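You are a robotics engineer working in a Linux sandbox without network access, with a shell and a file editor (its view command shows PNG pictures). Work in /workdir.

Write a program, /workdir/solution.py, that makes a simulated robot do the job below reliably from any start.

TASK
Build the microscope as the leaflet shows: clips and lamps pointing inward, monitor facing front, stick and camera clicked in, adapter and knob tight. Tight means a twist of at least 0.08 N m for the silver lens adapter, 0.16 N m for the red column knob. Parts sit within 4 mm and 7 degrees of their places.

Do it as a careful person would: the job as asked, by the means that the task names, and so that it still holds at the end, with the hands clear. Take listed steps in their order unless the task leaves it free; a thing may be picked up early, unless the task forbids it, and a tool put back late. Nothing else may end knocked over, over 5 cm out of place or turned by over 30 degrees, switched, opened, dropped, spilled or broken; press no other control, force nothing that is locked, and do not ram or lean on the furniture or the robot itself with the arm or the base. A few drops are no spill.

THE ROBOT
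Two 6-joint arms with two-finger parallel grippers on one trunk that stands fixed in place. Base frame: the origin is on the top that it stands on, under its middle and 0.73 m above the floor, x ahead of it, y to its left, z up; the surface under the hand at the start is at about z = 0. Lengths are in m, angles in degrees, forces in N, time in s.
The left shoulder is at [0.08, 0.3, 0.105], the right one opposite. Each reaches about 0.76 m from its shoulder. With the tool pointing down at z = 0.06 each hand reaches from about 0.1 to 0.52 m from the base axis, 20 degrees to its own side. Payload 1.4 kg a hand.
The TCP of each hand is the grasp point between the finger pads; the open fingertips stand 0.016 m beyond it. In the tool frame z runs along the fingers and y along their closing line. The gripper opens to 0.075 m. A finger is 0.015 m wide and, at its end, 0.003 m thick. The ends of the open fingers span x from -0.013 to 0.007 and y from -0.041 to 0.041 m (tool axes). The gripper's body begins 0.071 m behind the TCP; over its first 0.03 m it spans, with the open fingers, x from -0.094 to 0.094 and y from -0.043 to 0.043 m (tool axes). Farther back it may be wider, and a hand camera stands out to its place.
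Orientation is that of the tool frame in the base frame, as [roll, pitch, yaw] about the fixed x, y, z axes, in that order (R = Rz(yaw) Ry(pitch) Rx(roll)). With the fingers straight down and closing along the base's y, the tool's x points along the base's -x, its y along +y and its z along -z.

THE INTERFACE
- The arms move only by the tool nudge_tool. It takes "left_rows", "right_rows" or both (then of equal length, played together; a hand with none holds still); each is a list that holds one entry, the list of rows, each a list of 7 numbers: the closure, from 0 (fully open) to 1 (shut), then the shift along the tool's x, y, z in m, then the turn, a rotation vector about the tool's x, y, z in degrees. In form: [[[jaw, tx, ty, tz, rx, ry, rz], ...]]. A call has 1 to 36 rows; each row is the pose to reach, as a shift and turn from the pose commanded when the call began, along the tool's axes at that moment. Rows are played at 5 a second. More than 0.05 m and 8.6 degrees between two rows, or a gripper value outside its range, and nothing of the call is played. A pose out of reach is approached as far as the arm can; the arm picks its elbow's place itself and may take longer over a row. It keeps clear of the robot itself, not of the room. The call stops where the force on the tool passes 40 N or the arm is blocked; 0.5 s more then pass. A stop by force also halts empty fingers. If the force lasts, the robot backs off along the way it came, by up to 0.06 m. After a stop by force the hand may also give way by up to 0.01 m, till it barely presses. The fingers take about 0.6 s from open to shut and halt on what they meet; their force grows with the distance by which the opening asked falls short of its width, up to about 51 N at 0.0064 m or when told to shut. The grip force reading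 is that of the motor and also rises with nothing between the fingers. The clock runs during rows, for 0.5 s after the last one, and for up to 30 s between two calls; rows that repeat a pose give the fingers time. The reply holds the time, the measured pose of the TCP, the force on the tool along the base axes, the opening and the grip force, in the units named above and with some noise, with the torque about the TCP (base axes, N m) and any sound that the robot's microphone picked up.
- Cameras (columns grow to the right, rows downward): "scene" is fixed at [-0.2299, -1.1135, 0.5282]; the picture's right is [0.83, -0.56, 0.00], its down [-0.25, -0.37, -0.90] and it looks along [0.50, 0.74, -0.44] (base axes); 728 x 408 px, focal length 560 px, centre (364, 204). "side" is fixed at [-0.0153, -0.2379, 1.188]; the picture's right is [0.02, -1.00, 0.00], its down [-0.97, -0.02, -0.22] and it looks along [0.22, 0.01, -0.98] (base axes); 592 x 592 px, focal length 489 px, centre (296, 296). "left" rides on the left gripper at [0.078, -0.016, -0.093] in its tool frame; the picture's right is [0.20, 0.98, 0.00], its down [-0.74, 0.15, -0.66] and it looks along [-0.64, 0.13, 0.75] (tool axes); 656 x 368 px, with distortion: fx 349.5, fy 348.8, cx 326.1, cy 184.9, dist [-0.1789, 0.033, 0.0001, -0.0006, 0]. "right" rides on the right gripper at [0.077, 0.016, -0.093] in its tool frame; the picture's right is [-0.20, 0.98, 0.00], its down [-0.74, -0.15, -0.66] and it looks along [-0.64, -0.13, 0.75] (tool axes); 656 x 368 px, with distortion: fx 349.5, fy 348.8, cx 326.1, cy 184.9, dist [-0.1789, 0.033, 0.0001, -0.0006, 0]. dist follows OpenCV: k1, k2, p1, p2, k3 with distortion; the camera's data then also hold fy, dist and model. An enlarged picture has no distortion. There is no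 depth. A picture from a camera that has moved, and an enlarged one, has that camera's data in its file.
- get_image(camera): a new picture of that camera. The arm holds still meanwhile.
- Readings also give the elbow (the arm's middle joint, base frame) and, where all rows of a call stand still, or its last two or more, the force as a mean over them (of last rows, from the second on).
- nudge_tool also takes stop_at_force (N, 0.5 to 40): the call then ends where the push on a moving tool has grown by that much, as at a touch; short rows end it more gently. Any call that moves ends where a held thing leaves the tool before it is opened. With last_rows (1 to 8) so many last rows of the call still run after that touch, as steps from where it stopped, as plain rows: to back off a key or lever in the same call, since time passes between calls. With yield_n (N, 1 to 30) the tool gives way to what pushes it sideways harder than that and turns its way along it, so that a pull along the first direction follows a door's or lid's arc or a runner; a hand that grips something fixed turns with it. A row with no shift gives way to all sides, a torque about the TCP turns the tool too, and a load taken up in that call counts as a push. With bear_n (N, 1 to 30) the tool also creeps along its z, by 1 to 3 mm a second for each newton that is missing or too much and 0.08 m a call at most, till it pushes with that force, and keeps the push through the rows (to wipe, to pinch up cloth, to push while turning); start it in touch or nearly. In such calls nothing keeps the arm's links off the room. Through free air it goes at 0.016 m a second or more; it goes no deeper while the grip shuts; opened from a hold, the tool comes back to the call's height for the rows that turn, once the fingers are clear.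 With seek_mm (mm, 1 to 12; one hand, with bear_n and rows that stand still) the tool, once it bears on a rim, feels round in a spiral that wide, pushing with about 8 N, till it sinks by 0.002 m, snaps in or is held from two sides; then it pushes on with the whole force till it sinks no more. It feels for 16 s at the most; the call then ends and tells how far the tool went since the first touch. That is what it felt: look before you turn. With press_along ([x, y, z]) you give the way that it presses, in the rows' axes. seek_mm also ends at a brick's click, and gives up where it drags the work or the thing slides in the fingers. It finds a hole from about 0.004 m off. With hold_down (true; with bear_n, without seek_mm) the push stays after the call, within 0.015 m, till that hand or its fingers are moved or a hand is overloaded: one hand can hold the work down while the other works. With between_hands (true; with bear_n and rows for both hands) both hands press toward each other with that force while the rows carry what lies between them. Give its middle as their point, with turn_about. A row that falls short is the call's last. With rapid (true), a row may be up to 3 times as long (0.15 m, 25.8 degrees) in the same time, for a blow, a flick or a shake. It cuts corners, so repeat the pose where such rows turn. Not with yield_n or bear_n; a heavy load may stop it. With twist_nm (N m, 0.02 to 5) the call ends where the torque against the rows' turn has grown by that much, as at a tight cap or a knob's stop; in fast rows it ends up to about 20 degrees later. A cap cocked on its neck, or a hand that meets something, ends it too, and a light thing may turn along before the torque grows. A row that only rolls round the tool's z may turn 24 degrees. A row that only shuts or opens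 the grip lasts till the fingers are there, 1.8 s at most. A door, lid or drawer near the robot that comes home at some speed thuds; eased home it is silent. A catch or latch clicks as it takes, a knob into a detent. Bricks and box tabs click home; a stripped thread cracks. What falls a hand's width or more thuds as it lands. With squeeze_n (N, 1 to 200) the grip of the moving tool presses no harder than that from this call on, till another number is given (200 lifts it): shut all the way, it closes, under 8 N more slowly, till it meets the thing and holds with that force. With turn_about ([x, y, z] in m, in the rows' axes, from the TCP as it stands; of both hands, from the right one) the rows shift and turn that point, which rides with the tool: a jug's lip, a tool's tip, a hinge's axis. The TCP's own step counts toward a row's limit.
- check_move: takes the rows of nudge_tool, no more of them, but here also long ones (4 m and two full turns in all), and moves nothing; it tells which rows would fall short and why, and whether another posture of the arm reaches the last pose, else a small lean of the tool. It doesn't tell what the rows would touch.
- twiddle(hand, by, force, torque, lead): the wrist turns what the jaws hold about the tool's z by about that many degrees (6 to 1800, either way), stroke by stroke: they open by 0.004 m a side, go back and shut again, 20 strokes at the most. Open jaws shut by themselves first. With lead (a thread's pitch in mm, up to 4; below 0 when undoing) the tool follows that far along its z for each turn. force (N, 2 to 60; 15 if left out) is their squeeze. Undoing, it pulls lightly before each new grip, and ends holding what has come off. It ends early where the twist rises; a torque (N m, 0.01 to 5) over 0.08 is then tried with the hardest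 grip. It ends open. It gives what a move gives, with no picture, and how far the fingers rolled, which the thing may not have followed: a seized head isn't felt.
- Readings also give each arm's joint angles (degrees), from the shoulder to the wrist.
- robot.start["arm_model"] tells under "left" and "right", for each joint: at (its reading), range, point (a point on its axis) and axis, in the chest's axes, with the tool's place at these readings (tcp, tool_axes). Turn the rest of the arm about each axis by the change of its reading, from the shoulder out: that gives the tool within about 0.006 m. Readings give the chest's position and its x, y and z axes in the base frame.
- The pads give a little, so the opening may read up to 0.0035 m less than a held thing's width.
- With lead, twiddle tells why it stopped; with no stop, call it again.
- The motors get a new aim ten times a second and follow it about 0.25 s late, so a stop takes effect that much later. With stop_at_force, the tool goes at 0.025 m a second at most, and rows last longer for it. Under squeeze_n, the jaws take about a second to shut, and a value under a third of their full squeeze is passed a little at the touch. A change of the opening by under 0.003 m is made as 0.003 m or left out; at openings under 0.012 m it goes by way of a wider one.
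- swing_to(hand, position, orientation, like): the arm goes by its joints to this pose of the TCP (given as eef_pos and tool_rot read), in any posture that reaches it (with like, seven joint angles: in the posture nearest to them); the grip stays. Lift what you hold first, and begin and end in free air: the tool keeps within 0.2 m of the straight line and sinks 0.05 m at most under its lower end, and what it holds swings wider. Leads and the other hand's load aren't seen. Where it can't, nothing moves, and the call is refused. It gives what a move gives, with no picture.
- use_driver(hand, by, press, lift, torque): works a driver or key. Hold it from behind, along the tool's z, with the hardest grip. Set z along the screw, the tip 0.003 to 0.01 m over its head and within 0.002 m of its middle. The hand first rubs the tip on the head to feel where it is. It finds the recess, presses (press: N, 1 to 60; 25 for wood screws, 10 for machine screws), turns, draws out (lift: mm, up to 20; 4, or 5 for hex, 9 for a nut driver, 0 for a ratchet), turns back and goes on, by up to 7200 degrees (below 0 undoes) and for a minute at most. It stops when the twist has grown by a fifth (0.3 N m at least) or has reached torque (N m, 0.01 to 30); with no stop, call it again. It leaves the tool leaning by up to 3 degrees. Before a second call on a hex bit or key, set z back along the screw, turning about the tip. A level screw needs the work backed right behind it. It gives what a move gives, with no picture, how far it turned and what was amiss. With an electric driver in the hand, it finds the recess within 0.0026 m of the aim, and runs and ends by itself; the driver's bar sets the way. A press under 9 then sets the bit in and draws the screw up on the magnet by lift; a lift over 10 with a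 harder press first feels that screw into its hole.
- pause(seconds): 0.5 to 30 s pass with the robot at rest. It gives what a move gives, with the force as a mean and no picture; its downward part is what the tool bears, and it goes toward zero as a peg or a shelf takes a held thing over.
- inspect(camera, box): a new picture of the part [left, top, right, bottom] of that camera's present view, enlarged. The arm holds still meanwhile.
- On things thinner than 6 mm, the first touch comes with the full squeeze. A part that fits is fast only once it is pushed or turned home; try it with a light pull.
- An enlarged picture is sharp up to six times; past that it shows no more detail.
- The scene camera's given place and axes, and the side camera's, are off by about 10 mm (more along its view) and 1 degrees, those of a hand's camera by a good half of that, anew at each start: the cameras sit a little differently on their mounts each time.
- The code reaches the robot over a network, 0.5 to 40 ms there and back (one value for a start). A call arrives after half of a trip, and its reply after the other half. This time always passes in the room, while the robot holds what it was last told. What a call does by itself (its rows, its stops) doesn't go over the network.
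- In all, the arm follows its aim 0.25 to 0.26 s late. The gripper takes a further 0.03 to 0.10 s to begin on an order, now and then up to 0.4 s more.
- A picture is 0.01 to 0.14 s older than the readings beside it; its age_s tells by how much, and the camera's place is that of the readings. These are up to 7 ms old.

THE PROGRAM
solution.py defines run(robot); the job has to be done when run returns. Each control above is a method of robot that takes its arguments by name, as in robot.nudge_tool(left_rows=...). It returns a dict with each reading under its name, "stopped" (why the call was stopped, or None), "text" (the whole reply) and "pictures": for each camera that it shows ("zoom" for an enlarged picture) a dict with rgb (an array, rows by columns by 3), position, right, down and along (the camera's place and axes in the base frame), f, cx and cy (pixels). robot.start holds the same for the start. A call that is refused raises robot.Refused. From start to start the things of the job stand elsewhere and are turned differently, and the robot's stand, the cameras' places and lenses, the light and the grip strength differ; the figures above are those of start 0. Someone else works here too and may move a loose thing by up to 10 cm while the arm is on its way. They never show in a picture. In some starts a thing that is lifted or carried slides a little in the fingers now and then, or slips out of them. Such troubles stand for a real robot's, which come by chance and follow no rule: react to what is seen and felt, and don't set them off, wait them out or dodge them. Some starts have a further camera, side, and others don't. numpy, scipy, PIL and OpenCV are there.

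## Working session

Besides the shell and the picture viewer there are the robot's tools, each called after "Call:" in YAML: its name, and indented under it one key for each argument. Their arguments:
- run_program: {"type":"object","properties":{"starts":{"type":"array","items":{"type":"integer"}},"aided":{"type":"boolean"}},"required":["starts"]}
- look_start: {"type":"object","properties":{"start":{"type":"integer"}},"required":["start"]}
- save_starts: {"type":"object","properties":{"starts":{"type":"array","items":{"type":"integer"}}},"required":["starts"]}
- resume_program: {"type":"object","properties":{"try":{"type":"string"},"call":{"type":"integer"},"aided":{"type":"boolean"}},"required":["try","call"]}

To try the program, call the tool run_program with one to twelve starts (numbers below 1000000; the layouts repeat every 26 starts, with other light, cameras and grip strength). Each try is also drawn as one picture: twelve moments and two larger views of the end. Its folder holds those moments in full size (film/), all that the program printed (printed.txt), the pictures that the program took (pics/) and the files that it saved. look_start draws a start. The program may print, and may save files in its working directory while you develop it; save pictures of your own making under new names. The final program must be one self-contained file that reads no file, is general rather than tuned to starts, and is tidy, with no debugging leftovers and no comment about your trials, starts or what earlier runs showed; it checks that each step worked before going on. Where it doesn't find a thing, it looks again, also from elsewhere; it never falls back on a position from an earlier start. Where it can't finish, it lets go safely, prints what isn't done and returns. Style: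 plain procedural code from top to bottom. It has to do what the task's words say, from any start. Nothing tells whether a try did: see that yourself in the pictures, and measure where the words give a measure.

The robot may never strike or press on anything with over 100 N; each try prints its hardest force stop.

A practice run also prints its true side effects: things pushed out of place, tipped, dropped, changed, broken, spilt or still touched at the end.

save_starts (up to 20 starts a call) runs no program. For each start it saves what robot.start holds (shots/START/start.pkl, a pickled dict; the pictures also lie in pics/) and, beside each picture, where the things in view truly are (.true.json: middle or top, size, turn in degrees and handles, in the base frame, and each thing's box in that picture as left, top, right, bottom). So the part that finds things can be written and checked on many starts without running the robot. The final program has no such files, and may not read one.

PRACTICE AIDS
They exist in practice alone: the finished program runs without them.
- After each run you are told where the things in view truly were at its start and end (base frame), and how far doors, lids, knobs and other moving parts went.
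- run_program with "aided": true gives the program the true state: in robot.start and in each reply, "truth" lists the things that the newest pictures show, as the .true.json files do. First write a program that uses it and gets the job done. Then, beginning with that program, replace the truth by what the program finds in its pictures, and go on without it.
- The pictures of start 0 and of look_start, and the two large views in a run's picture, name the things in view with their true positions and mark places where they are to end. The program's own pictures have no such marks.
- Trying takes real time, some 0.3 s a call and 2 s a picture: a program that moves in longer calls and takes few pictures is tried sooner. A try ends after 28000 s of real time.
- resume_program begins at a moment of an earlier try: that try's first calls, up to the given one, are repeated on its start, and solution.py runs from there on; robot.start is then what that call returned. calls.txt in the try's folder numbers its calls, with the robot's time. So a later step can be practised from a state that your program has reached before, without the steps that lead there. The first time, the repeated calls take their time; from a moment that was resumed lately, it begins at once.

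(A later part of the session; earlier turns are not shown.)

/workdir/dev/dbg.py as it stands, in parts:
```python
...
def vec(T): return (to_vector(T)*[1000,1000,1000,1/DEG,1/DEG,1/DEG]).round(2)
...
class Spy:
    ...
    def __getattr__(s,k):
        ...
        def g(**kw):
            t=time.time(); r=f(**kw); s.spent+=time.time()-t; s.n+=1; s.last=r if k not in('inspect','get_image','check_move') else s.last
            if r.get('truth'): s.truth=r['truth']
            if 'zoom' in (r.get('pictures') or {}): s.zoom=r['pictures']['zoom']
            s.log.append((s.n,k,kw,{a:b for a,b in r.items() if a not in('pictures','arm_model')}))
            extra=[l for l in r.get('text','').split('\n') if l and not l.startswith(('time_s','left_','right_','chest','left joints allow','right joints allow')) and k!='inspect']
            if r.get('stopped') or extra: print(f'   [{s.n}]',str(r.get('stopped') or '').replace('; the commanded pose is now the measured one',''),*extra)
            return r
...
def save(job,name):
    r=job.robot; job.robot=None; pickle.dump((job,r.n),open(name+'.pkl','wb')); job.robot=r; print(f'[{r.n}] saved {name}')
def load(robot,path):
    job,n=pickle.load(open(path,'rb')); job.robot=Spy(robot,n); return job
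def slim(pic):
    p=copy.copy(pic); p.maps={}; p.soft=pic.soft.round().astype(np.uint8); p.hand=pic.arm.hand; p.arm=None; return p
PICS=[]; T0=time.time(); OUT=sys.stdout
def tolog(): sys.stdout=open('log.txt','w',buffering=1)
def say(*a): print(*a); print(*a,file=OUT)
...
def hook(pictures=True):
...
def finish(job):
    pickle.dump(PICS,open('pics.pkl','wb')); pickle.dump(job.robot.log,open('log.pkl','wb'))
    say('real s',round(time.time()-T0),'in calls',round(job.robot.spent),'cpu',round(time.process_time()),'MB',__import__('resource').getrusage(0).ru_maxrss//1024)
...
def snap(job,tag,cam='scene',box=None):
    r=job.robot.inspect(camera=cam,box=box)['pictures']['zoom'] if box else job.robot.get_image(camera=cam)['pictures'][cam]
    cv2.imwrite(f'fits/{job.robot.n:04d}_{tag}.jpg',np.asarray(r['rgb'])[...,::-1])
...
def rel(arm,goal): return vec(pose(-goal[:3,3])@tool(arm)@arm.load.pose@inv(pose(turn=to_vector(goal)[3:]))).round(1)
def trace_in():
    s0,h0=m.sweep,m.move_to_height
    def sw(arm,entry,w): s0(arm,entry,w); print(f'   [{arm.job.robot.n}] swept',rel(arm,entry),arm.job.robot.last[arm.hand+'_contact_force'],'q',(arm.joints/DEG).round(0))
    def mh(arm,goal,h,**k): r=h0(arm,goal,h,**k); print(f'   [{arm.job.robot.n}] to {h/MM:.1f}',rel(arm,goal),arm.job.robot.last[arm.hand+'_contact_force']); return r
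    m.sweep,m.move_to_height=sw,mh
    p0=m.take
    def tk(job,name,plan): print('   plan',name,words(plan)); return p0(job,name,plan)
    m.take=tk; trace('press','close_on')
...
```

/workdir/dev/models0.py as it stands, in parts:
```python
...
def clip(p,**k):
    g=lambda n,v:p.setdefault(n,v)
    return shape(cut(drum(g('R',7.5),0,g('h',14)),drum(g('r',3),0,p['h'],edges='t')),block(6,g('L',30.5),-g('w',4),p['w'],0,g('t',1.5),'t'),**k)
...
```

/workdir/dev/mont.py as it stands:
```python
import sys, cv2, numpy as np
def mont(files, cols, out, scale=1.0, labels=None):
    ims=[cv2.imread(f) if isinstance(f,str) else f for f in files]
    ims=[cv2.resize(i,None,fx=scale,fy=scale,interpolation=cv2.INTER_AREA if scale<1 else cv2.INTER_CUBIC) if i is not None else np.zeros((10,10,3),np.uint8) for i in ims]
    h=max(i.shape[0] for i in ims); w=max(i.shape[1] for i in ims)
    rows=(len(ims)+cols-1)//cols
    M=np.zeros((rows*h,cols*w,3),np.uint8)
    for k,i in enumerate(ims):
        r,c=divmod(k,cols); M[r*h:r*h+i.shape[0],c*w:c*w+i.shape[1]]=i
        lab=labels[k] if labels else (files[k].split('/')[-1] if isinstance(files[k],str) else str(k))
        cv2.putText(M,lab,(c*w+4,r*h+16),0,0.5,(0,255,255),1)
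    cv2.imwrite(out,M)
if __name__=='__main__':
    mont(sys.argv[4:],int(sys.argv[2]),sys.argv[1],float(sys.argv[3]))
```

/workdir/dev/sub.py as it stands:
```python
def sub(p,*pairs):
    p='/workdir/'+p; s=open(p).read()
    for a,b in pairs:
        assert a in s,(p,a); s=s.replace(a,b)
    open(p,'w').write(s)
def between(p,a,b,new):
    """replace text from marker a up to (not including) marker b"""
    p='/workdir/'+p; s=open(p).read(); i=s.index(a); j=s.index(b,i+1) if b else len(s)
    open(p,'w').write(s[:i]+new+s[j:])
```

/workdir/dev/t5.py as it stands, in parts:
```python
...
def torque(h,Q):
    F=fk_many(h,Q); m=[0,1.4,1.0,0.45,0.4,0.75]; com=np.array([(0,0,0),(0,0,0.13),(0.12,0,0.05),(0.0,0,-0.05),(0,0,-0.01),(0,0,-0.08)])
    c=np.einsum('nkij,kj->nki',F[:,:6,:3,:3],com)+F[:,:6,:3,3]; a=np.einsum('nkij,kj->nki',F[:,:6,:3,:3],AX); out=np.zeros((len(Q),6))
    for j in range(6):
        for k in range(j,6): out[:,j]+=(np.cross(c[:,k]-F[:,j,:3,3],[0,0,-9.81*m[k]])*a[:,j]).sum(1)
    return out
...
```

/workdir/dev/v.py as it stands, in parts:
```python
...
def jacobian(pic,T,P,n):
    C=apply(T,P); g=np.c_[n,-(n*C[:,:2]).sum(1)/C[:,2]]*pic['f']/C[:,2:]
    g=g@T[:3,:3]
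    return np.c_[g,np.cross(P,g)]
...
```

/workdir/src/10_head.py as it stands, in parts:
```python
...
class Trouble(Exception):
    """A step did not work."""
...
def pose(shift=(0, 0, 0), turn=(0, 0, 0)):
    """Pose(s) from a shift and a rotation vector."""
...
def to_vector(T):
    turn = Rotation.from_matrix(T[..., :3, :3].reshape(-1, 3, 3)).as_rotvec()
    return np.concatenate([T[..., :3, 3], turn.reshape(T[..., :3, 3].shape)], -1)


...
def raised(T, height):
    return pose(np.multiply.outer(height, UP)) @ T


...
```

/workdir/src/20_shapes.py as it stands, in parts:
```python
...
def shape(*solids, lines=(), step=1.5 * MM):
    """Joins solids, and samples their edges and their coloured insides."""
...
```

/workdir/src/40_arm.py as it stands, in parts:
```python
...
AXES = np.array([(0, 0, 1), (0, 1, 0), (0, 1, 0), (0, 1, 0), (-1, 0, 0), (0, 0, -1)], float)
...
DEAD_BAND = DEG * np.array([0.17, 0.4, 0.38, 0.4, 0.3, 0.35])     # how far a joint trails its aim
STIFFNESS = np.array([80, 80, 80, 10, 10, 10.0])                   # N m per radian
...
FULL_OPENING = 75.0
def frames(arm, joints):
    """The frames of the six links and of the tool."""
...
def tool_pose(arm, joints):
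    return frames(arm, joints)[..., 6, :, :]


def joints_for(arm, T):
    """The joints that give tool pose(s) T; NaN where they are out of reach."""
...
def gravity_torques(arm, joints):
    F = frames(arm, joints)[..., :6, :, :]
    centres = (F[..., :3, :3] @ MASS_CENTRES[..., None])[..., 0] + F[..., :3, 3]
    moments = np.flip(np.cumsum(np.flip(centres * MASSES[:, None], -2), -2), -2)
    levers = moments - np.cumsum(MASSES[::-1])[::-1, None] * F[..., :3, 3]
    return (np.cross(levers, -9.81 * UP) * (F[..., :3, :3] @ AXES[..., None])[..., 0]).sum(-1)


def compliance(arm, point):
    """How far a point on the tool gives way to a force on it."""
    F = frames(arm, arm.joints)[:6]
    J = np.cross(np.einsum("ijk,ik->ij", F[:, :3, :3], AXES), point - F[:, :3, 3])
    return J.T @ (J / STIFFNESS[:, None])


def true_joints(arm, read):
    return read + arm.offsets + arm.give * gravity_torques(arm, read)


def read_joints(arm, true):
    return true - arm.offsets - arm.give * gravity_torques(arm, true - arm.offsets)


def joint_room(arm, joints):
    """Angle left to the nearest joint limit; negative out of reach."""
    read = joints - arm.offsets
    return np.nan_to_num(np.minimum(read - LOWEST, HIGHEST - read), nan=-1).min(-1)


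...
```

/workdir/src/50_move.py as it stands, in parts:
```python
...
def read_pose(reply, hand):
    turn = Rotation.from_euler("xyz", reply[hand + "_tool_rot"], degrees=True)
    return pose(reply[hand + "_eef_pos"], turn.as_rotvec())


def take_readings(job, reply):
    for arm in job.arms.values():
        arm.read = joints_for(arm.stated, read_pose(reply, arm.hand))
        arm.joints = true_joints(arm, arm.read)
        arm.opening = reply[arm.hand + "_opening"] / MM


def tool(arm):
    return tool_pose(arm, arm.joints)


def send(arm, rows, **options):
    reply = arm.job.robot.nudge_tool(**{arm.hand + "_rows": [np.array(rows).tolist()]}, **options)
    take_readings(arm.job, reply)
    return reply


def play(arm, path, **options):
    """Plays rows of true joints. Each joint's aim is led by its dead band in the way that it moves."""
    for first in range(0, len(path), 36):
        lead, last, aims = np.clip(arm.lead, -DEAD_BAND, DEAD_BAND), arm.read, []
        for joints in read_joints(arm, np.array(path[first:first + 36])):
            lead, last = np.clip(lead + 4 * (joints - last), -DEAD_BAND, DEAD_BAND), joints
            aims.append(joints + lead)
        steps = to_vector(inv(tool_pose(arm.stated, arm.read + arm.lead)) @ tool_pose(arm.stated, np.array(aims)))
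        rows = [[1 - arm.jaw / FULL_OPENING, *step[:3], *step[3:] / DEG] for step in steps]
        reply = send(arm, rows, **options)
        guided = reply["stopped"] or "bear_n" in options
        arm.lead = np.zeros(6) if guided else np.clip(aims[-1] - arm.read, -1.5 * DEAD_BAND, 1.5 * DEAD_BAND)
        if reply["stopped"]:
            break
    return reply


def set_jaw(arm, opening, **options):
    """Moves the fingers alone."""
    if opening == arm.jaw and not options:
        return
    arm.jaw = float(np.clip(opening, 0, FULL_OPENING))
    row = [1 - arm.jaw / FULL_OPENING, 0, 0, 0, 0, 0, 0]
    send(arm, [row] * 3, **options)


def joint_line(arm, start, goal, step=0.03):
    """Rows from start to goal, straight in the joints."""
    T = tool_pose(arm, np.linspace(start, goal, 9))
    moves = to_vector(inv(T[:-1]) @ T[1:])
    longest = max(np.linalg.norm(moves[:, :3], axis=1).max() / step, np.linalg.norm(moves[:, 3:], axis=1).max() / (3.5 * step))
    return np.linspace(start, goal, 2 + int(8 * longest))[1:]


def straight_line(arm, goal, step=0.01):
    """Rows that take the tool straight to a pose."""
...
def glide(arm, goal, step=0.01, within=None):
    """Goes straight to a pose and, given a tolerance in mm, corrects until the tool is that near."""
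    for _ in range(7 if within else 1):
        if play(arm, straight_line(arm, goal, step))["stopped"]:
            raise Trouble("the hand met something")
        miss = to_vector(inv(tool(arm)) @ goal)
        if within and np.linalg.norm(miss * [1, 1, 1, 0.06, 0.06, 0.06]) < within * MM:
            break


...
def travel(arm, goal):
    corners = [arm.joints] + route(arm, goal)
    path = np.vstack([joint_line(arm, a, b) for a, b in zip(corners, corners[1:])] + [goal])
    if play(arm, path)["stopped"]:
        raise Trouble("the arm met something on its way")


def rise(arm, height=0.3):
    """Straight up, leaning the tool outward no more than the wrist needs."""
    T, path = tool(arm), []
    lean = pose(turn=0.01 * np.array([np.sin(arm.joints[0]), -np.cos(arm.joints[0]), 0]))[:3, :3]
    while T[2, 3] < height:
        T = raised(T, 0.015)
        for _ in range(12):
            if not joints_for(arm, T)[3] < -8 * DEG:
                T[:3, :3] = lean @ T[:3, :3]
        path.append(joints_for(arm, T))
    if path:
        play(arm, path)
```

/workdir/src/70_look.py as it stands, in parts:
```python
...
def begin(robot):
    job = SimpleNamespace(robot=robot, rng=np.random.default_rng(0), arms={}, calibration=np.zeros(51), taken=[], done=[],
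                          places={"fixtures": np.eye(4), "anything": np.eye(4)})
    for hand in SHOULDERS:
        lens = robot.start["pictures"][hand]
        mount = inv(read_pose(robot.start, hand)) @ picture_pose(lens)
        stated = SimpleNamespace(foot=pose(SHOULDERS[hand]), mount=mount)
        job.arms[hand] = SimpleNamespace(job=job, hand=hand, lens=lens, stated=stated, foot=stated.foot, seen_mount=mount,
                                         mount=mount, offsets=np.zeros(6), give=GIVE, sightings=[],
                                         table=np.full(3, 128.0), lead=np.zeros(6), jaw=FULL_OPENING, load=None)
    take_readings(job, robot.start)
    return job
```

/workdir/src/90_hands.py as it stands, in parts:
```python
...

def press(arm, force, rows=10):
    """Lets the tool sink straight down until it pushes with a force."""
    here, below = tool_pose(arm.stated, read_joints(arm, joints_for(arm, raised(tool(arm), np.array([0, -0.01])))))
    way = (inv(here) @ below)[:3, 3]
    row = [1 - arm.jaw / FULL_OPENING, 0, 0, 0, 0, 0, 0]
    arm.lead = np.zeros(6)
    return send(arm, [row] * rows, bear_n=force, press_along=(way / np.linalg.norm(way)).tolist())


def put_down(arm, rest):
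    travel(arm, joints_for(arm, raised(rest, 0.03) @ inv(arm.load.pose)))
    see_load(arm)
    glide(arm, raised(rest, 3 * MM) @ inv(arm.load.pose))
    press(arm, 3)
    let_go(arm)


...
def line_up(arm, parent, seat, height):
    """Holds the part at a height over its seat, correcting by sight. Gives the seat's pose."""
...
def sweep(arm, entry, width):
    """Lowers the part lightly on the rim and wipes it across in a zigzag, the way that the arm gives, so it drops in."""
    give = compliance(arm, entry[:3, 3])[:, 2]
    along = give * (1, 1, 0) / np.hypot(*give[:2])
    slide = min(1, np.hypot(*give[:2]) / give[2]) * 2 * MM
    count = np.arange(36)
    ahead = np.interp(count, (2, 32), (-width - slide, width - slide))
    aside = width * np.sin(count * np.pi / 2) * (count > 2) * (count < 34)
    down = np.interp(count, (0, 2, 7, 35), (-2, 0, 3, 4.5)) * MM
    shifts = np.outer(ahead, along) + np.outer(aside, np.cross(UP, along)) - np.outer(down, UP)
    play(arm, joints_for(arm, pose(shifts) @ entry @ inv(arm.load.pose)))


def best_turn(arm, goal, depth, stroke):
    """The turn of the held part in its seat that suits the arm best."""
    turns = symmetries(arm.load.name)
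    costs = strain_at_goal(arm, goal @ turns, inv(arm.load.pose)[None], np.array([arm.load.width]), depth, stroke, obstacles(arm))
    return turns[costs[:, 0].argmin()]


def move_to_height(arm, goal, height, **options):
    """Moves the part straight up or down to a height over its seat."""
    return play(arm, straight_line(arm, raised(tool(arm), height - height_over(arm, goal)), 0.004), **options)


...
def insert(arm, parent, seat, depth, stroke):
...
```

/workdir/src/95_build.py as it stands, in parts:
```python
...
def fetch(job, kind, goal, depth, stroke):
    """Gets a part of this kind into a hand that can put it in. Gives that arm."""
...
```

View /tmp/a.png

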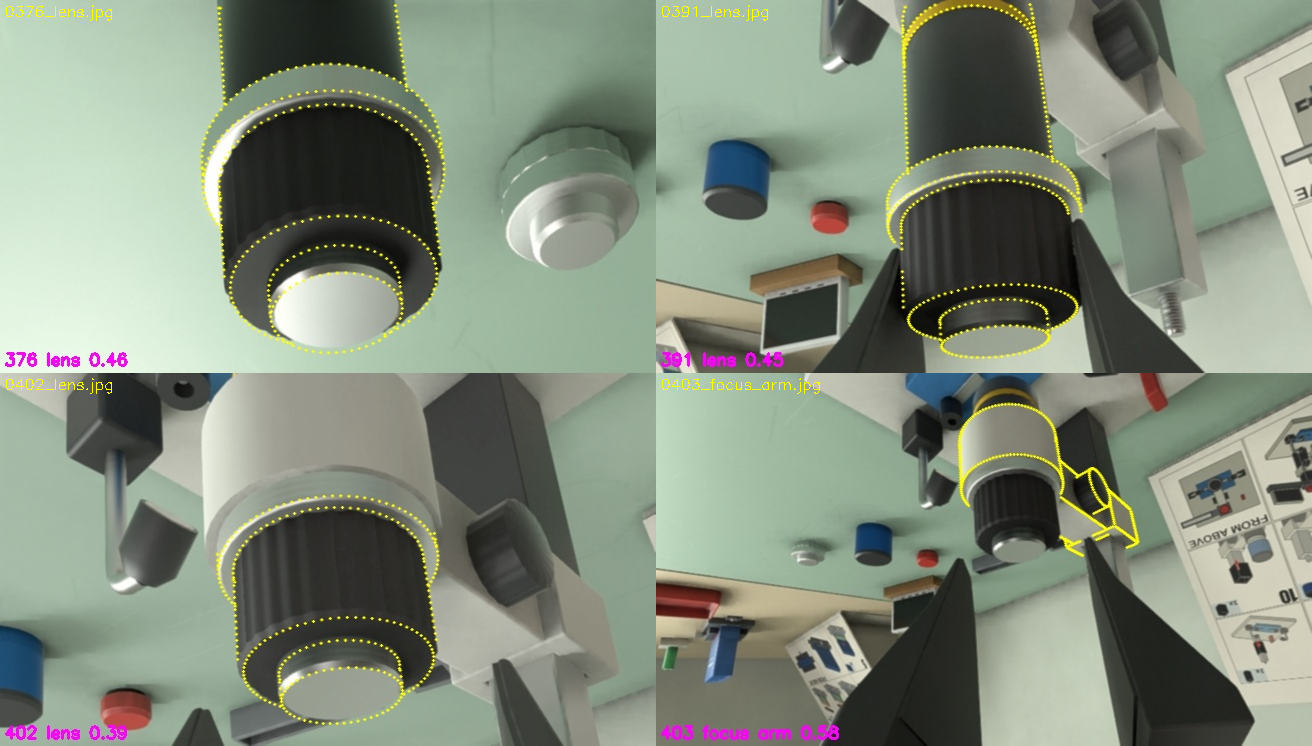

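```bash
cd /workdir/dev; cat >> dbg.py <<'E'
def tru(job,*names):
    job.robot.get_image(camera='scene')
    return ' | '.join(f"{t['name'].split()[-1]} {np.array(t['centre'])*1000} yaw {t['yaw']} tilt {t['tilt']}" for n in names for t in job.robot.truth if n in t['name'])
E
cat > ../solution.py <<'E'
import sys; sys.path.insert(0,'/workdir/dev')
from dbg import *
def run(robot):
    hook(); tolog(); job=load(robot,'/workdir/runs/017_start0/done8.pkl')
    try:
        trace_in()
        job.places['focus arm']=job.places['base']@at(COLUMN_X,0,98.4)@pose(turn=(0,-1.8*DEG,0))
        job.places['lens']=job.places['focus arm']@at(-93,0,-29)
        kind,parent,seat,depth,turn=LEAFLET[9]; depth*=MM
        arm=m.fetch(job,kind,job.places[parent]@seat,depth,45)
        seat=seat@best_turn(arm,job.places[parent]@seat,depth,45)
        travel(arm,joints_for(arm,raised(job.places[parent]@seat,depth+5*MM)@inv(arm.load.pose)))
        goal=line_up(arm,parent,seat,depth+3*MM); job.goal=goal; job.seat=seat
        save(job,'lined')
        say(tru(job,'lens','focus'))
        m.sweep(arm,raised(goal,depth),2.2*MM)
        say(tru(job,'lens','focus')); snap(job,'a','right')
        m.move_to_height(arm,goal,0)
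        say(tru(job,'lens','focus')); snap(job,'b','right')
        save(job,'swept')
    except Exception: traceback.print_exc(file=OUT)
    finish(job)
E
```

```text
(no output)
```

Call:
resume_program:
  try: "017_start0"
  call: 403
  aided: true

```text
start 0: the program ran to its end; ended at 738 s after 28 calls; force stops 0; side effects: ms adapter is still touched; picture: runs/018_start0/film.png
truly, at the start (base frame, m): blue stage plate middle [0.241, -0.112, 0.005], turned -90.0 degrees; stage clip middle [0.267, -0.005, 0.007], turned -101.0 degrees; spot lamp middle [0.328, -0.021, 0.051], turned -1.0 degrees; stage clip middle [0.163, -0.121, 0.007], turned -60.0 degrees; spot lamp middle [0.327, -0.081, 0.051], turned -1.0 degrees; long column sleeve middle [0.4, -0.169, 0.039], turned -115.0 degrees; short column sleeve middle [0.404, -0.058, 0.023], turned -120.0 degrees; focus arm middle [0.263, -0.52, 0.014], turned -96.0 degrees; zoom lens middle [0.191, -0.606, 0.046], turned -68.0 degrees; grey monitor bracket middle [0.483, -0.525, 0.011], turned -105.0 degrees; small monitor middle [0.437, -0.751, 0.045], turned -110.0 degrees; red memory stick middle [0.315, -0.139, 0.031], turned -91.0 degrees; silver lens adapter middle [0.248, -0.691, 0.012], turned -97.0 degrees; blue camera middle [0.295, -0.603, 0.021], turned -63.0 degrees; red column knob middle [0.381, -0.621, 0.009], turned -113.0 degrees; white dock middle [0.36, 0.295, 0.026], turned -90.0 degrees
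truly, at the end (base frame, m): blue stage plate middle [0.24, -0.32, 0.025], turned 90.0 degrees; stage clip middle [0.24, -0.354, 0.037], turned 90.0 degrees; spot lamp middle [0.24, -0.389, 0.053], turned 91.0 degrees; stage clip middle [0.24, -0.286, 0.037], turned -90.0 degrees; spot lamp middle [0.24, -0.25, 0.053], turned -90.0 degrees; long column sleeve middle [0.333, -0.32, 0.059], turned -89.0 degrees; short column sleeve middle [0.404, -0.058, 0.023], turned -120.0 degrees; focus arm middle [0.284, -0.32, 0.111], turned -90.0 degrees; zoom lens middle [0.24, -0.319, 0.112], turned -8.0 degrees; grey monitor bracket middle [0.483, -0.525, 0.011], turned -105.0 degrees; small monitor middle [0.437, -0.751, 0.045], turned -110.0 degrees; red memory stick middle [0.317, -0.258, 0.033], turned -90.0 degrees; silver lens adapter middle [0.238, -0.32, 0.169], turned 3.0 degrees; blue camera middle [0.295, -0.603, 0.021], turned -63.0 degrees; red column knob middle [0.381, -0.621, 0.009], turned -113.0 degrees; microscope base middle [0.265, -0.32, 0.101], turned -90.0 degrees
lens [ 240. -319.  112.] yaw -8.0 tilt 2 | adapter [ 238. -318.  174.] yaw 3.0 tilt 2 | arm [ 284. -320.  111.] yaw -90.0 tilt 2
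lens [ 240. -319.  112.] yaw -8.0 tilt 2 | adapter [ 238. -320.  169.] yaw 3.0 tilt 2 | arm [ 284. -320.  111.] yaw -90.0 tilt 2
lens [ 240. -319.  112.] yaw -8.0 tilt 2 | adapter [ 238. -320.  169.] yaw 3.0 tilt 3 | arm [ 284. -320.  111.] yaw -90.0 tilt 2
real s 682 in calls 42 cpu 3 MB 172
```

```bash
cd /workdir/runs/018_start0; cut -c1-200 log.txt; python3 /workdir/dev/mont.py /tmp/a.png 2 1.0 fits/*_lens.jpg fits/*_b.jpg $(ls fits/*adapter.jpg | tail -1)
```

```text
   plan adapter 0.04 r+30
   [406] r adapter 0.36 d=[-1.6 -0.6 -0.3  0.   0.  -0. ] err=[-2.4  0.4 -0.8] tilt=[0.1 0. ] yaw=0.0
   [408] r adapter 0.33 d=[-0.3  0.  -0.8  0.1  0.1 -0. ] err=[-2.7  0.4 -1.6] tilt=[ 0.2 -0. ] yaw=0.0
   [412] r adapter 0.40 d=[ 0.2 -2.2  0.4 -0.6  0.   0. ] err=[-2.1 -1.  -2. ] tilt=[0.1 0.5] yaw=0.0
   [412] close_on r tool [ 245.1  -684.67   16.13] q [-61.  22.  16. -66.  12.  20.] F [-1.1, 1.0, -0.5] M [0.05, 0.0, -0.01] open 34.7 t 717.1
   [414] r adapter 0.36 d=[ 0.3 -0.3  0.2  0.2  0.1  0. ] err=[-2.4 -0.8 -1.6] tilt=[ 0.8 -0.6] yaw=0.0
   [416] r adapter 0.42 d=[ 0.1 -0.7  0.1  0.2  0.1  0. ] err=[3.  1.  0.2] tilt=[-1.9  0.5] yaw=0.0
   [417] r lens 0.49 d=[ 0.5  1.8  0.4 -0.3  0.2  0.1] err=[2.5 0.9 0.9] tilt=[-1.6  0.3] yaw=0.0
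   [423] r adapter 0.45 d=[ 0.1 -0.   0.1 -0.   0.1  0. ] err=[ 2.2 -0.2  0.4] tilt=[-1.8  0.3] yaw=0.0
   [424] r lens 0.52 d=[ 0.8  0.7  0.6 -0.1  0.   0. ] err=[ 2.8 -0.2  1.1] tilt=[-1.8  0.1] yaw=0.0
[424] saved lined
   [425]  taken
lens [ 240. -319.  112.] yaw -8.0 tilt 2 | adapter [ 238. -318.  174.] yaw 3.0 tilt 2 | arm [ 284. -320.  111.] yaw -90.0 tilt 2
   [426] swept [ 0.9 -0.2 -1.6 -0.2 -0.8  0.1] [0.5, 1.9, 1.4] q [-13. -38.  32. -22. -14. -25.]
   [427]  taken
lens [ 240. -319.  112.] yaw -8.0 tilt 2 | adapter [ 238. -320.  169.] yaw 3.0 tilt 2 | arm [ 284. -320.  111.] yaw -90.0 tilt 2
   [428]  taken
   [429] to 0.0 [ 1.  -0.4  4.2 -0.3 -1.6 -0. ] [0.6, 0.7, 2.6]
   [430]  taken
lens [ 240. -319.  112.] yaw -8.0 tilt 2 | adapter [ 238. -320.  169.] yaw 3.0 tilt 3 | arm [ 284. -320.  111.] yaw -90.0 tilt 2
   [431]  taken
[431] saved swept
real s 682 in calls 42 cpu 3 MB 172
```

View /tmp/a.png

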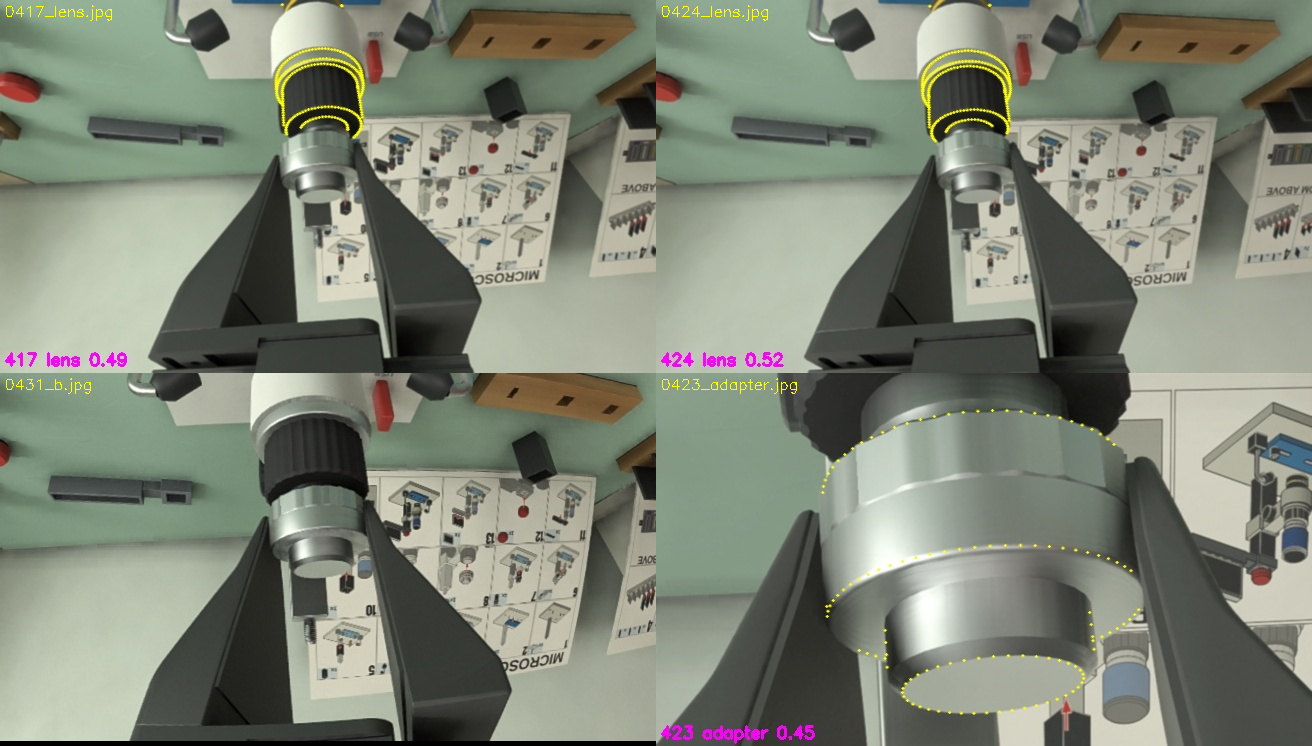

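```bash
cd /workdir/dev; cat > s1.py <<'E'
from dbg import *
L=pickle.load(open('/workdir/runs/017_start0/log.pkl','rb'))
job,n=pickle.load(open('/workdir/runs/017_start0/surveyed.pkl','rb')); arm=job.arms['right']
import pickle
st=pickle.load(open('/workdir/shots/0/start.pkl','rb'))
cmd=read_pose(st,'right')
for n,k,kw,r in L:
    if k!='nudge_tool' or 'right_rows' not in kw: continue
    row=np.array(kw['right_rows'][0][-1]); cmd=cmd@pose(row[1:4],row[4:]*DEG)
    meas=read_pose(r,'right'); d=(joints_for(arm.stated,cmd)-joints_for(arm.stated,meas))/DEG
    opts=[o for o in kw if o!='right_rows']
    if n%12==0 or opts or r['stopped'] or 129<n<135 or 225<n<235: print(n,d.round(2),vec(pose(cmd[:3,3]-meas[:3,3]))[:3],r['right_contact_force'],opts,r['stopped'])
    if r['stopped'] or 'bear_n' in kw: cmd=meas
print(L[228][3]['text'])
E
python3 s1.py
```

```text
60 [ 0.26  0.11 -0.3   0.11  0.73 -0.36] [ 1.47 -0.9   2.09] [-1.1, -1.8, -1.7] [] None
72 [ 0.37 -0.38  0.81  0.27  0.54  0.38] [-0.97 -2.11 -1.05] [1.5, 0.6, 2.1] [] None
120 [ 0.07  0.79 -0.2  -1.58 -0.23 -0.43] [ 3.55  5.84 -3.8 ] [-1.9, -3.1, 1.1] [] None
131 [ 0.05  1.1   0.52 -1.9  -0.38 -0.16] [ 4.26 -0.03 -5.33] [-2.8, 0.4, 6.8] [] None
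132 [ 0.24  1.46  1.65 -3.24 -0.35  0.1 ] [  3.61   0.74 -11.15] [-1.2, 0.1, 12.0] [] None
133 [-0.    0.12  0.05 -1.22 -0.44  0.05] [ 4.98 -0.19 -0.55] [-0.5, -0.2, 0.6] [] None
156 [-0.19  0.65  0.4  -0.58  0.43 -0.95] [ 2.28 -0.72 -3.7 ] [0.8, -0.4, 1.0] [] None
180 [ 0.25  0.72  0.49 -0.44 -0.27  0.06] [-2.81  0.23 -6.45] [1.1, -0.3, 1.3] [] None
192 [-0.76 -0.79  0.75  0.09 -0.55 -0.69] [-4.47  0.19 -1.12] [3.2, 1.4, 0.3] [] None
204 [ 0.14  0.4   0.74 -1.34  0.3   0.02] [ 1.17 -0.76 -4.18] [0.2, 0.6, 4.2] [] None
216 [-0.11  0.06 -0.06 -0.45  0.24 -0.  ] [1.92 0.29 1.14] [-1.0, -1.9, -1.3] [] None
227 [-0.26  0.34  0.47 -0.93 -0.4  -0.33] [ 0.58 -0.1  -2.33] [-1.4, -0.5, 2.8] [] None
228 [-0.14  0.95  0.98 -1.43 -0.22 -0.3 ] [-0.87 -0.48 -6.93] [-5.2, -0.4, 7.6] [] None
229 [-0.09  1.09  2.13 -3.39 -0.15 -0.21] [ -0.36  -0.24 -10.13] [-7.8, -0.1, 13.2] [] None
230 [-0.16  0.99  1.96 -3.13 -0.2  -0.27] [-0.26 -0.44 -9.23] [-8.6, -0.3, 13.9] ['bear_n', 'press_along'] None
231 [ 0.01 -0.71 -1.09  2.   -0.05  0.11] [-0.6  0.1  5.1] [-14.1, -2.5, 19.1] ['bear_n', 'press_along'] None
232 [-0.03 -1.77 -1.66  5.37 -0.1  -0.01] [-7.1 -2.   4.7] [-0.1, 0.3, 2.9] [] None
233 [ 0.82 -1.05 -3.72  4.24  0.92  0.55] [ 1.94  1.85 19.06] [0.0, -2.4, -4.2] [] None
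252 [-0.16 -1.28 -2.46  3.79  0.32  0.95] [-1.35 -2.   14.23] [2.2, 1.5, 0.0] [] None
288 [-0.21 -0.38 -2.57  3.47 -0.04  0.06] [ 0.77 -0.75 11.7 ] [-1.1, -1.6, -0.2] [] None
328 [ 0.15  0.47 -2.67  2.15  0.2  -0.05] [ 2.32 -0.13 11.19] [-3.3, 1.1, 2.6] ['stop_at_force'] None
329 [ 0.33  0.08 -2.36  2.19  0.57  0.02] [ 2.16 -0.24 10.37] [-3.0, -0.7, 3.5] ['stop_at_force'] None
336 [-0.15  1.1  -4.12  2.81 -0.07 -0.06] [-0.28 -0.43 16.6 ] [-1.2, -1.4, -2.9] [] None
348 [ 0.16 -1.7  -1.32  3.48  0.18  0.05] [-1.5   2.54 10.44] [-1.7, -1.0, 2.3] [] None
360 [-0.08  0.4  -3.9   1.45  0.2   0.47] [ 3.95 -0.88 19.91] [1.2, 2.1, -0.5] [] None
369 [ 0.2   0.17 -2.91  1.25  0.36  0.23] [ 6.28 -0.42 15.67] [0.0, 0.8, 3.2] ['stop_at_force'] None
384 [-0.11 -1.21 -2.95  3.7   0.04 -0.21] [-1.05  0.15 18.27] [-0.5, 0.7, -1.8] [] None
399 [ 0.21  0.9  -3.68  1.44 -0.07  0.7 ] [ 5.54  1.86 15.85] [1.1, 0.0, 1.1] ['stop_at_force'] None
time_s: 446.1
left_eef_pos: [0.1698, 0.6203, 0.3261]
left_tool_rot: [175.4, 64.3, -113.7]
left_contact_force: [0.4, -0.7, 0.7]
left_wrist_torque: [-0.01, -0.02, 0.0]
left_opening: 0.0
left_gripper_force: 34.9
left_joint angles: [-70.5, -22.5, 0.0, 97.7, 40.4, 90.8, -1.8]
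left_elbow: [0.033, 0.2238, 0.3491]
right_eef_pos: [0.3146, -0.2595, 0.0457]
right_tool_rot: [-175.4, 47.7, -176.7]
right_contact_force: [-7.8, -0.1, 13.2]
right_wrist_torque: [0.08, 0.25, -0.01]
right_opening: 0.0082
right_gripper_force: 50.5
right_joint angles: [16.8, -32.6, 0.0, 156.4, 10.1, 104.5, 9.3]
right_elbow: [-0.0572, -0.3352, 0.3272]
right joints allow a turn about the tool's z of: [110.0, -140.0]
chest position: [-0.0001, -0.0001, 0.1051]
chest axes: [[1.0, 0.0, 0.0001], [0.0, 1.0, -0.0001], [-0.0001, 0.0001, 1.0]]
```

```bash
cd /workdir/dev; cat > s2.py <<'E'
from dbg import *
L=pickle.load(open('/workdir/runs/017_start0/log.pkl','rb'))
job,n=pickle.load(open('/workdir/runs/017_start0/surveyed.pkl','rb')); arm=job.arms['right']
st=pickle.load(open('/workdir/shots/0/start.pkl','rb'))
cmd=read_pose(st,'right'); D=[];S=[];G=[];N=[]
for n,k,kw,r in L:
    if k!='nudge_tool' or 'right_rows' not in kw or n>229: continue
    row=np.array(kw['right_rows'][0][-1]); cmd=cmd@pose(row[1:4],row[4:]*DEG)
    meas=read_pose(r,'right'); q=joints_for(arm.stated,meas); d=(joints_for(arm.stated,cmd)-q)
    F=frames(arm.stated,q); ax=np.einsum('ijk,ik->ij',F[:6,:3,:3],AXES); J=np.c_[np.cross(ax,F[6,:3,3]-F[:6,:3,3]),ax]
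    D.append(d); S.append(-J@np.r_[r['right_contact_force'],r['right_wrist_torque']]); G.append(gravity_torques(arm.stated,q)); N.append(n)
D,S,G=map(np.array,(D,S,G))
for j in range(6):
    A=np.c_[S[:,j],G[:,j],np.ones(len(D))]; c=np.linalg.lstsq(A,D[:,j],rcond=None)[0]
    print(j,'kp',1/c[0],'grav',c[1]/DEG,'const',c[2]/DEG,'res deg',np.std(D[:,j]-A@c)/DEG,'raw',np.std(D[:,j]-S[:,j]/STIFFNESS[j])/DEG,'sd',D[:,j].std()/DEG, 'S sd',S[:,j].std())
for i in range(0,len(D),6): print(N[i],(D[i]/DEG).round(2),(S[i]/STIFFNESS/DEG).round(2))
E
python3 s2.py
```

```text
0 kp 141.10158638416388 grav 0.0 const -0.028879771348811284 res deg 0.29477612142587345 raw 0.31146160255889943 sd 0.3228517697496635 S sd 0.32429302730639875
1 kp 127.44531882326959 grav 0.06803356245765002 const -0.2173741147977468 res deg 0.4271996999114046 raw 0.4869787851429065 sd 0.510489552487436 S sd 0.5732642596189855
2 kp 121.46384005622966 grav 0.18365042714745697 const -0.809088769344247 res deg 0.38863511592637356 raw 0.4531345850758543 sd 0.6082751335421719 S sd 0.9562905902529188
3 kp 135.48185285540805 grav -0.11813285911420741 const -0.4626471498511568 res deg 0.8114766219467352 raw 2.875089947539447 sd 0.8400573222390153 S sd 0.5180499199970007
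4 kp -80.695130469007 grav -1.218079350168792 const -0.10075478652732112 res deg 0.3580088218184777 raw 1.166726107561639 sd 0.42817128356988915 S sd 0.1727601362227208
5 kp 49.62379620891837 grav 0.0 const -0.07019390922763034 res deg 0.3137272857458703 raw 0.5540835034312155 sd 0.3342304808322842 S sd 0.09982779399134649
2 [-0.36 -0.76  0.06 -0.08 -0.39 -0.17] [ 0.09  0.19  0.55  4.04 -0.31 -0.  ]
47 [ 0.42 -0.56  0.92  0.05 -0.35  0.37] [ 0.3   0.07  0.45  1.9  -1.17  0.25]
58 [-0.36 -0.02  0.49  0.05 -0.69 -0.38] [ 0.01  0.02  0.14  0.88  0.07 -0.16]
70 [ 0.12  0.38 -0.36 -0.6   0.86  0.24] [ 0.33 -0.11 -0.62 -2.21  1.44 -0.25]
91 [-0.68 -0.27  0.2   0.52 -0.73 -0.7 ] [ 0.08  0.03  0.76  4.2   1.53 -1.25]
103 [-0.41  0.2   0.27 -1.12 -0.89  0.34] [ -1.07  -1.07  -1.98 -13.33   1.51   2.58]
113 [ 0.28  0.22  0.75 -0.21  0.44 -0.14] [ 0.13  0.01 -0.29 -2.05 -0.25 -0.02]
121 [-0.11  0.65 -0.16 -1.9  -0.22 -0.4 ] [ 0.01 -0.04 -0.8  -5.13  0.24 -0.85]
131 [ 0.05  1.1   0.52 -1.9  -0.38 -0.16] [ 0.04  0.74  0.6  -3.77 -0.95  0.18]
139 [ 0.09 -0.33 -0.46  0.01  0.12 -0.11] [ 0.25 -0.2  -0.23  0.97 -2.37  0.17]
147 [ 0.13  0.44  0.87 -1.45 -0.35  0.3 ] [ 0.02  0.48  0.55 -0.49 -0.53 -0.13]
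156 [-0.19  0.65  0.4  -0.58  0.43 -0.95] [ 0.15  0.13  0.12 -0.38 -0.95  0.06]
167 [-0.1   0.39  0.67 -0.43  0.31 -0.17] [-0.07  0.2   0.38  0.6  -0.13 -0.1 ]
177 [-0.55 -0.2  -0.5   0.04 -0.17 -0.2 ] [-0.1  -0.09 -0.19 -0.29  1.14 -0.15]
186 [ 0.15 -0.82 -0.43  0.    0.23 -0.19] [ 0.22 -0.63 -0.72 -1.93 -0.7  -0.08]
197 [-0.2   0.62  1.96 -3.42  0.02  0.04] [-0.13  1.34  1.7  -2.65  0.36  0.45]
205 [ 0.48 -0.24 -0.78  0.36  0.43  0.32] [ 0.29 -0.28 -0.62 -1.21 -1.88  0.64]
215 [-0.11  0.26  0.3  -0.06  0.08  0.03] [ 0.01  0.    0.13  1.02  0.29 -0.42]
227 [-0.26  0.34  0.47 -0.93 -0.4  -0.33] [ 0.08  0.33  0.39 -0.02 -0.82  0.16]
```

```bash
cd /workdir/dev; cat > s3.py <<'E'
from dbg import *
import glob,re,collections
C=collections.Counter()
for f in glob.glob('/workdir/runs/*/log.pkl'):
    try: L=pickle.load(open(f,'rb'))
    except Exception: continue
    for e in L:
        if not(isinstance(e,tuple) and len(e)==4 and isinstance(e[3],dict)): continue
        n,k,kw,r=e
        for l in r.get('text','').split('\n'):
            if l and not l.startswith(('time_s','left_','right_','chest','left joints allow','right joints allow')) and k not in('inspect','get_image'): C[re.sub(r'[-\d.]+','#',l)[:260]+' ||'+re.sub(r'[-\d.]+','#',str(r.get('stopped')))[:60]]+=1
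for k,v in C.most_common(): print(v,k)
L=pickle.load(open('/workdir/runs/017_start1/log.pkl','rb'))
job=begin(type('R',(),{'start':pickle.load(open('/workdir/shots/1/start.pkl','rb'))}))
for n,k,kw,r in L[-14:]:
    if k=='nudge_tool':
        h=list(kw)[0][:-5]; print(n,h,len(kw[h+'_rows'][0]),[(joints_for(job.arms[x].stated,read_pose(r,x))/DEG).round(0) for x in('left','right')])
E
python3 s3.py
```

```text
16 the right tool went since the first touch: [#, #, #] ||None
3 the right tool went since the first touch: [#, #, #] ||stopped in row # (right hand): it sank and bears again, or i
3 stopped in row # (right hand): it sank and bears again, or is held from two sides; the commanded pose is now the measured one ||stopped in row # (right hand): it sank and bears again, or i
3 right hand out of reach, approached as far as the arm can: row # (row #: the arm would meet the robot's body; short by # m and # degrees) ||None
2 heard: snap ||None
1 left hand out of reach, approached as far as the arm can: row # (row #: the arm would meet the other arm; short by # m and # degrees) ||None
149 right 24 [array([ 70., -22.,   7., -49.,   1.,  -2.]), array([-70., -22.,   8., -49.,  -2.,   1.])]
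150 left 20 [array([102., -32.,  28., -12.,  31., -59.]), array([-70., -22.,   8., -49.,  -2.,   1.])]
152 left 13 [array([ 122.,  -30.,   31.,   -9.,   28., -110.]), array([-70., -22.,   8., -49.,  -1.,   1.])]
154 left 16 [array([ 60.,   5.,  -8.,  -8.,  35., -86.]), array([-70., -22.,   8., -49.,  -1.,   1.])]
156 left 9 [array([ 27.,  17., -20., -12.,  -1., -83.]), array([-70., -22.,   7., -49.,  -1.,   1.])]
158 left 7 [array([ 19.,   1.,  -2., -16.,  25., -85.]), array([-70., -22.,   7., -49.,  -1.,   1.])]
160 left 11 [array([ 46.,  10.,  13., -12.,  43., -97.]), array([-70., -22.,   7., -49.,  -1.,   1.])]
```

```bash
cd /workdir/dev; python3 - <<'E'
from sub import *
between('src/50_move.py','def play(arm','def set_jaw','''def play(arm, path, lean=0, **options):
    """Plays rows of true joints. Each joint's aim is led by its dead band in the way that it moves, and by lean."""
    lead, last, aims = np.clip(arm.aim - arm.read, -DEAD_BAND, DEAD_BAND), arm.read, [arm.aim]
    for joints, extra in zip(read_joints(arm, np.array(path)), np.broadcast_to(lean, np.shape(path))):
        lead, last = np.clip(lead + 4 * (joints - last), -DEAD_BAND, DEAD_BAND), joints
        aims += list(joint_line(arm, aims[-1], joints + lead + extra, 0.04))
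    for first in range(1, len(aims), 36):
        steps = to_vector(inv(tool_pose(arm.stated, arm.aim)) @ tool_pose(arm.stated, np.array(aims[first:first + 36])))
        reply = send(arm, [[1 - arm.jaw / FULL_OPENING, *step[:3], *step[3:] / DEG] for step in steps], **options)
        arm.aim = arm.read if reply["stopped"] else aims[first + len(steps) - 1]
        if reply["stopped"]:
            break
    return reply


def play_freely(arm, path):
    """Plays rows that should touch nothing. There the aim can be no farther off than the joints' friction explains."""
    if play(arm, path)["stopped"]:
        raise Trouble("the arm met something on its way")
    arm.aim = arm.read + np.clip(arm.aim - arm.read, -1.5 * DEAD_BAND, 1.5 * DEAD_BAND)


''')
sub('src/50_move.py',('''        if play(arm, straight_line(arm, goal, step))["stopped"]:
            raise Trouble("the hand met something")
''','''        play_freely(arm, straight_line(arm, goal, step))
'''),('''    path = np.vstack([joint_line(arm, a, b) for a, b in zip(corners, corners[1:])] + [goal])
    if play(arm, path)["stopped"]:
        raise Trouble("the arm met something on its way")
''','''    play_freely(arm, np.vstack([joint_line(arm, a, b) for a, b in zip(corners, corners[1:])] + [goal]))
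'''),('''    if path:
        play(arm, path)''','''    if path:
        play_freely(arm, path)'''))
sub('src/70_look.py',('lead=np.zeros(6), ',''),('''    take_readings(job, robot.start)
''','''    take_readings(job, robot.start)
    for arm in job.arms.values():
        arm.aim = arm.read
'''))
between('src/40_arm.py','def compliance','def true_joints','''def jacobian(arm, joints, point):
    """For each joint, how fast a point on the tool moves and turns with it."""
    F = frames(arm, joints)[..., :6, :, :]
    axes = (F[..., :3, :3] @ AXES[..., None])[..., 0]
    return np.concatenate([np.cross(axes, point - F[..., :3, 3]), axes], -1)


def lean_for(arm, joints, point, force, torque=0):
    """How far the aim has to lie beyond the joints for a downward force at a point and a clockwise torque."""
    return jacobian(arm, joints, point) @ [0, 0, -force, 0, 0, -torque] / STIFFNESS


''')
sub('src/90_hands.py',('''    give = compliance(arm, entry[:3, 3])[:, 2]
''','''    give = -lean_for(arm, arm.joints, entry[:3, 3], 1) @ jacobian(arm, arm.joints, entry[:3, 3])[:, :3]
'''))
between('src/90_hands.py','def press(arm','def put_down','''def press(arm, force):
    """Pushes the held part straight down with a force; with none, the arm relaxes where it is."""
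    lean = lean_for(arm, arm.joints, (tool(arm) @ arm.load.pose)[:3, 3], force)
    return play(arm, [arm.joints] * 4, np.linspace(arm.aim - arm.read, lean, 5)[1:])


''')
sub('dev/dbg.py',("job.robot=Spy(robot,n); return job","""job.robot=Spy(robot,n)
    for a in job.arms.values():
        if not hasattr(a,'aim'): a.aim=a.read+a.lead
    return job"""))
E
sh build.sh; cat > ../solution.py <<'E'
import sys; sys.path.insert(0,'/workdir/dev')
from dbg import *
def wrench(arm,point):
    return np.linalg.solve(jacobian(arm,arm.joints,point),STIFFNESS*(arm.aim-arm.read))
def run(robot):
    hook(); tolog(); job=load(robot,'/workdir/runs/018_start0/lined.pkl')
    try:
        arm=job.arms['right']; goal=job.goal
        m.sweep(arm,raised(goal,6*MM),2.2*MM)
        print(tru(job,'lens'))
        axis=tool(arm)@arm.load.pose; home=tool(arm)
        def about(a): return joints_for(arm,np.array([axis@at(yaw=x)@inv(axis)@home for x in a]))
        q=about(np.arange(-90,91,10)); print((joint_room(arm,q)/DEG).round(0))
        cur=0
        for k in range(14):
            for end in np.linspace(cur,-45,4)[1:]:
                path=about(np.linspace(cur,end,5)[1:]); cur=end
                r=play(arm,path,lean_for(arm,path,axis[:3,3],3))
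                print(k,round(end),rel(arm,goal),'W',wrench(arm,axis[:3,3]).round(2),(arm.aim-arm.read)/DEG,'M',r['right_wrist_torque'],r.get('heard'))
            say(k,tru(job,'lens'))
            press(arm,0); set_jaw(arm,35.6+8); cur=30
            play_freely(arm,about(np.linspace(-45,cur,14))); set_jaw(arm,0)
            save(job,f's{k}')
    except Exception: traceback.print_exc(file=OUT)
    finish(job)
E
```

```text
(no output)
```

Call:
resume_program:
  try: "018_start0"
  call: 424
  aided: true

```text
start 0: the program ran to its end; ended at 897 s after 114 calls; force stops 0; side effects: ms adapter is still touched; picture: runs/019_start0/film.png
truly, at the start (base frame, m): blue stage plate middle [0.241, -0.112, 0.005], turned -90.0 degrees; stage clip middle [0.267, -0.005, 0.007], turned -101.0 degrees; spot lamp middle [0.328, -0.021, 0.051], turned -1.0 degrees; stage clip middle [0.163, -0.121, 0.007], turned -60.0 degrees; spot lamp middle [0.327, -0.081, 0.051], turned -1.0 degrees; long column sleeve middle [0.4, -0.169, 0.039], turned -115.0 degrees; short column sleeve middle [0.404, -0.058, 0.023], turned -120.0 degrees; focus arm middle [0.263, -0.52, 0.014], turned -96.0 degrees; zoom lens middle [0.191, -0.606, 0.046], turned -68.0 degrees; grey monitor bracket middle [0.483, -0.525, 0.011], turned -105.0 degrees; small monitor middle [0.437, -0.751, 0.045], turned -110.0 degrees; red memory stick middle [0.315, -0.139, 0.031], turned -91.0 degrees; silver lens adapter middle [0.248, -0.691, 0.012], turned -97.0 degrees; blue camera middle [0.295, -0.603, 0.021], turned -63.0 degrees; red column knob middle [0.381, -0.621, 0.009], turned -113.0 degrees; white dock middle [0.36, 0.295, 0.026], turned -90.0 degrees
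truly, at the end (base frame, m): blue stage plate middle [0.24, -0.319, 0.025], turned 90.0 degrees; stage clip middle [0.24, -0.354, 0.037], turned 90.0 degrees; spot lamp middle [0.24, -0.389, 0.053], turned 90.0 degrees; stage clip middle [0.24, -0.286, 0.037], turned -90.0 degrees; spot lamp middle [0.24, -0.251, 0.053], turned -90.0 degrees; long column sleeve middle [0.333, -0.32, 0.059], turned -90.0 degrees; short column sleeve middle [0.404, -0.058, 0.023], turned -120.0 degrees; focus arm middle [0.284, -0.32, 0.111], turned -90.0 degrees; zoom lens middle [0.24, -0.32, 0.113], turned -168.0 degrees; grey monitor bracket middle [0.483, -0.525, 0.011], turned -105.0 degrees; small monitor middle [0.437, -0.751, 0.045], turned -110.0 degrees; red memory stick middle [0.317, -0.258, 0.033], turned -90.0 degrees; silver lens adapter middle [0.238, -0.321, 0.165], turned -21.0 degrees; blue camera middle [0.295, -0.603, 0.021], turned -63.0 degrees; red column knob middle [0.381, -0.621, 0.009], turned -113.0 degrees; microscope base middle [0.265, -0.32, 0.101], turned -90.0 degrees
0 lens [ 240. -320.  112.] yaw -15.0 tilt 2 | adapter [ 238. -319.  167.] yaw -42.0 tilt 2
1 lens [ 240. -320.  112.] yaw -28.0 tilt 3 | adapter [ 237. -320.  166.] yaw -126.0 tilt 3
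2 lens [ 240. -320.  112.] yaw -59.0 tilt 2 | adapter [ 238. -320.  166.] yaw 128.0 tilt 2
3 lens [ 240. -321.  112.] yaw -62.0 tilt 2 | adapter [ 238. -321.  166.] yaw 52.0 tilt 2
4 lens [ 240. -320.  112.] yaw -56.0 tilt 3 | adapter [ 237. -320.  166.] yaw -15.0 tilt 3
5 lens [ 240. -320.  112.] yaw -84.0 tilt 2 | adapter [ 238. -321.  165.] yaw -112.0 tilt 2
6 lens [ 240. -320.  112.] yaw -86.0 tilt 2 | adapter [ 238. -321.  165.] yaw 174.0 tilt 2
7 lens [ 240. -321.  112.] yaw -91.0 tilt 2 | adapter [ 238. -321.  165.] yaw 99.0 tilt 2
8 lens [ 240. -320.  112.] yaw -117.0 tilt 2 | adapter [ 238. -320.  165.] yaw 4.0 tilt 2
9 lens [ 240. -320.  112.] yaw -118.0 tilt 2 | adapter [ 238. -320.  165.] yaw -72.0 tilt 2
10 lens [ 239. -320.  112.] yaw -119.0 tilt 2 | adapter [ 238. -320.  164.] yaw -148.0 tilt 2
11 lens [ 240. -320.  112.] yaw -121.0 tilt 1 | adapter [ 239. -320.  165.] yaw 141.0 tilt 1
12 lens [ 240. -320.  112.] yaw -151.0 tilt 2 | adapter [ 239. -321.  165.] yaw 66.0 tilt 2
13 lens [ 240. -320.  112.] yaw -149.0 tilt 2 | adapter [ 237. -321.  164.] yaw -6.0 tilt 3
real s 317 in calls 292 cpu 1 MB 103
```

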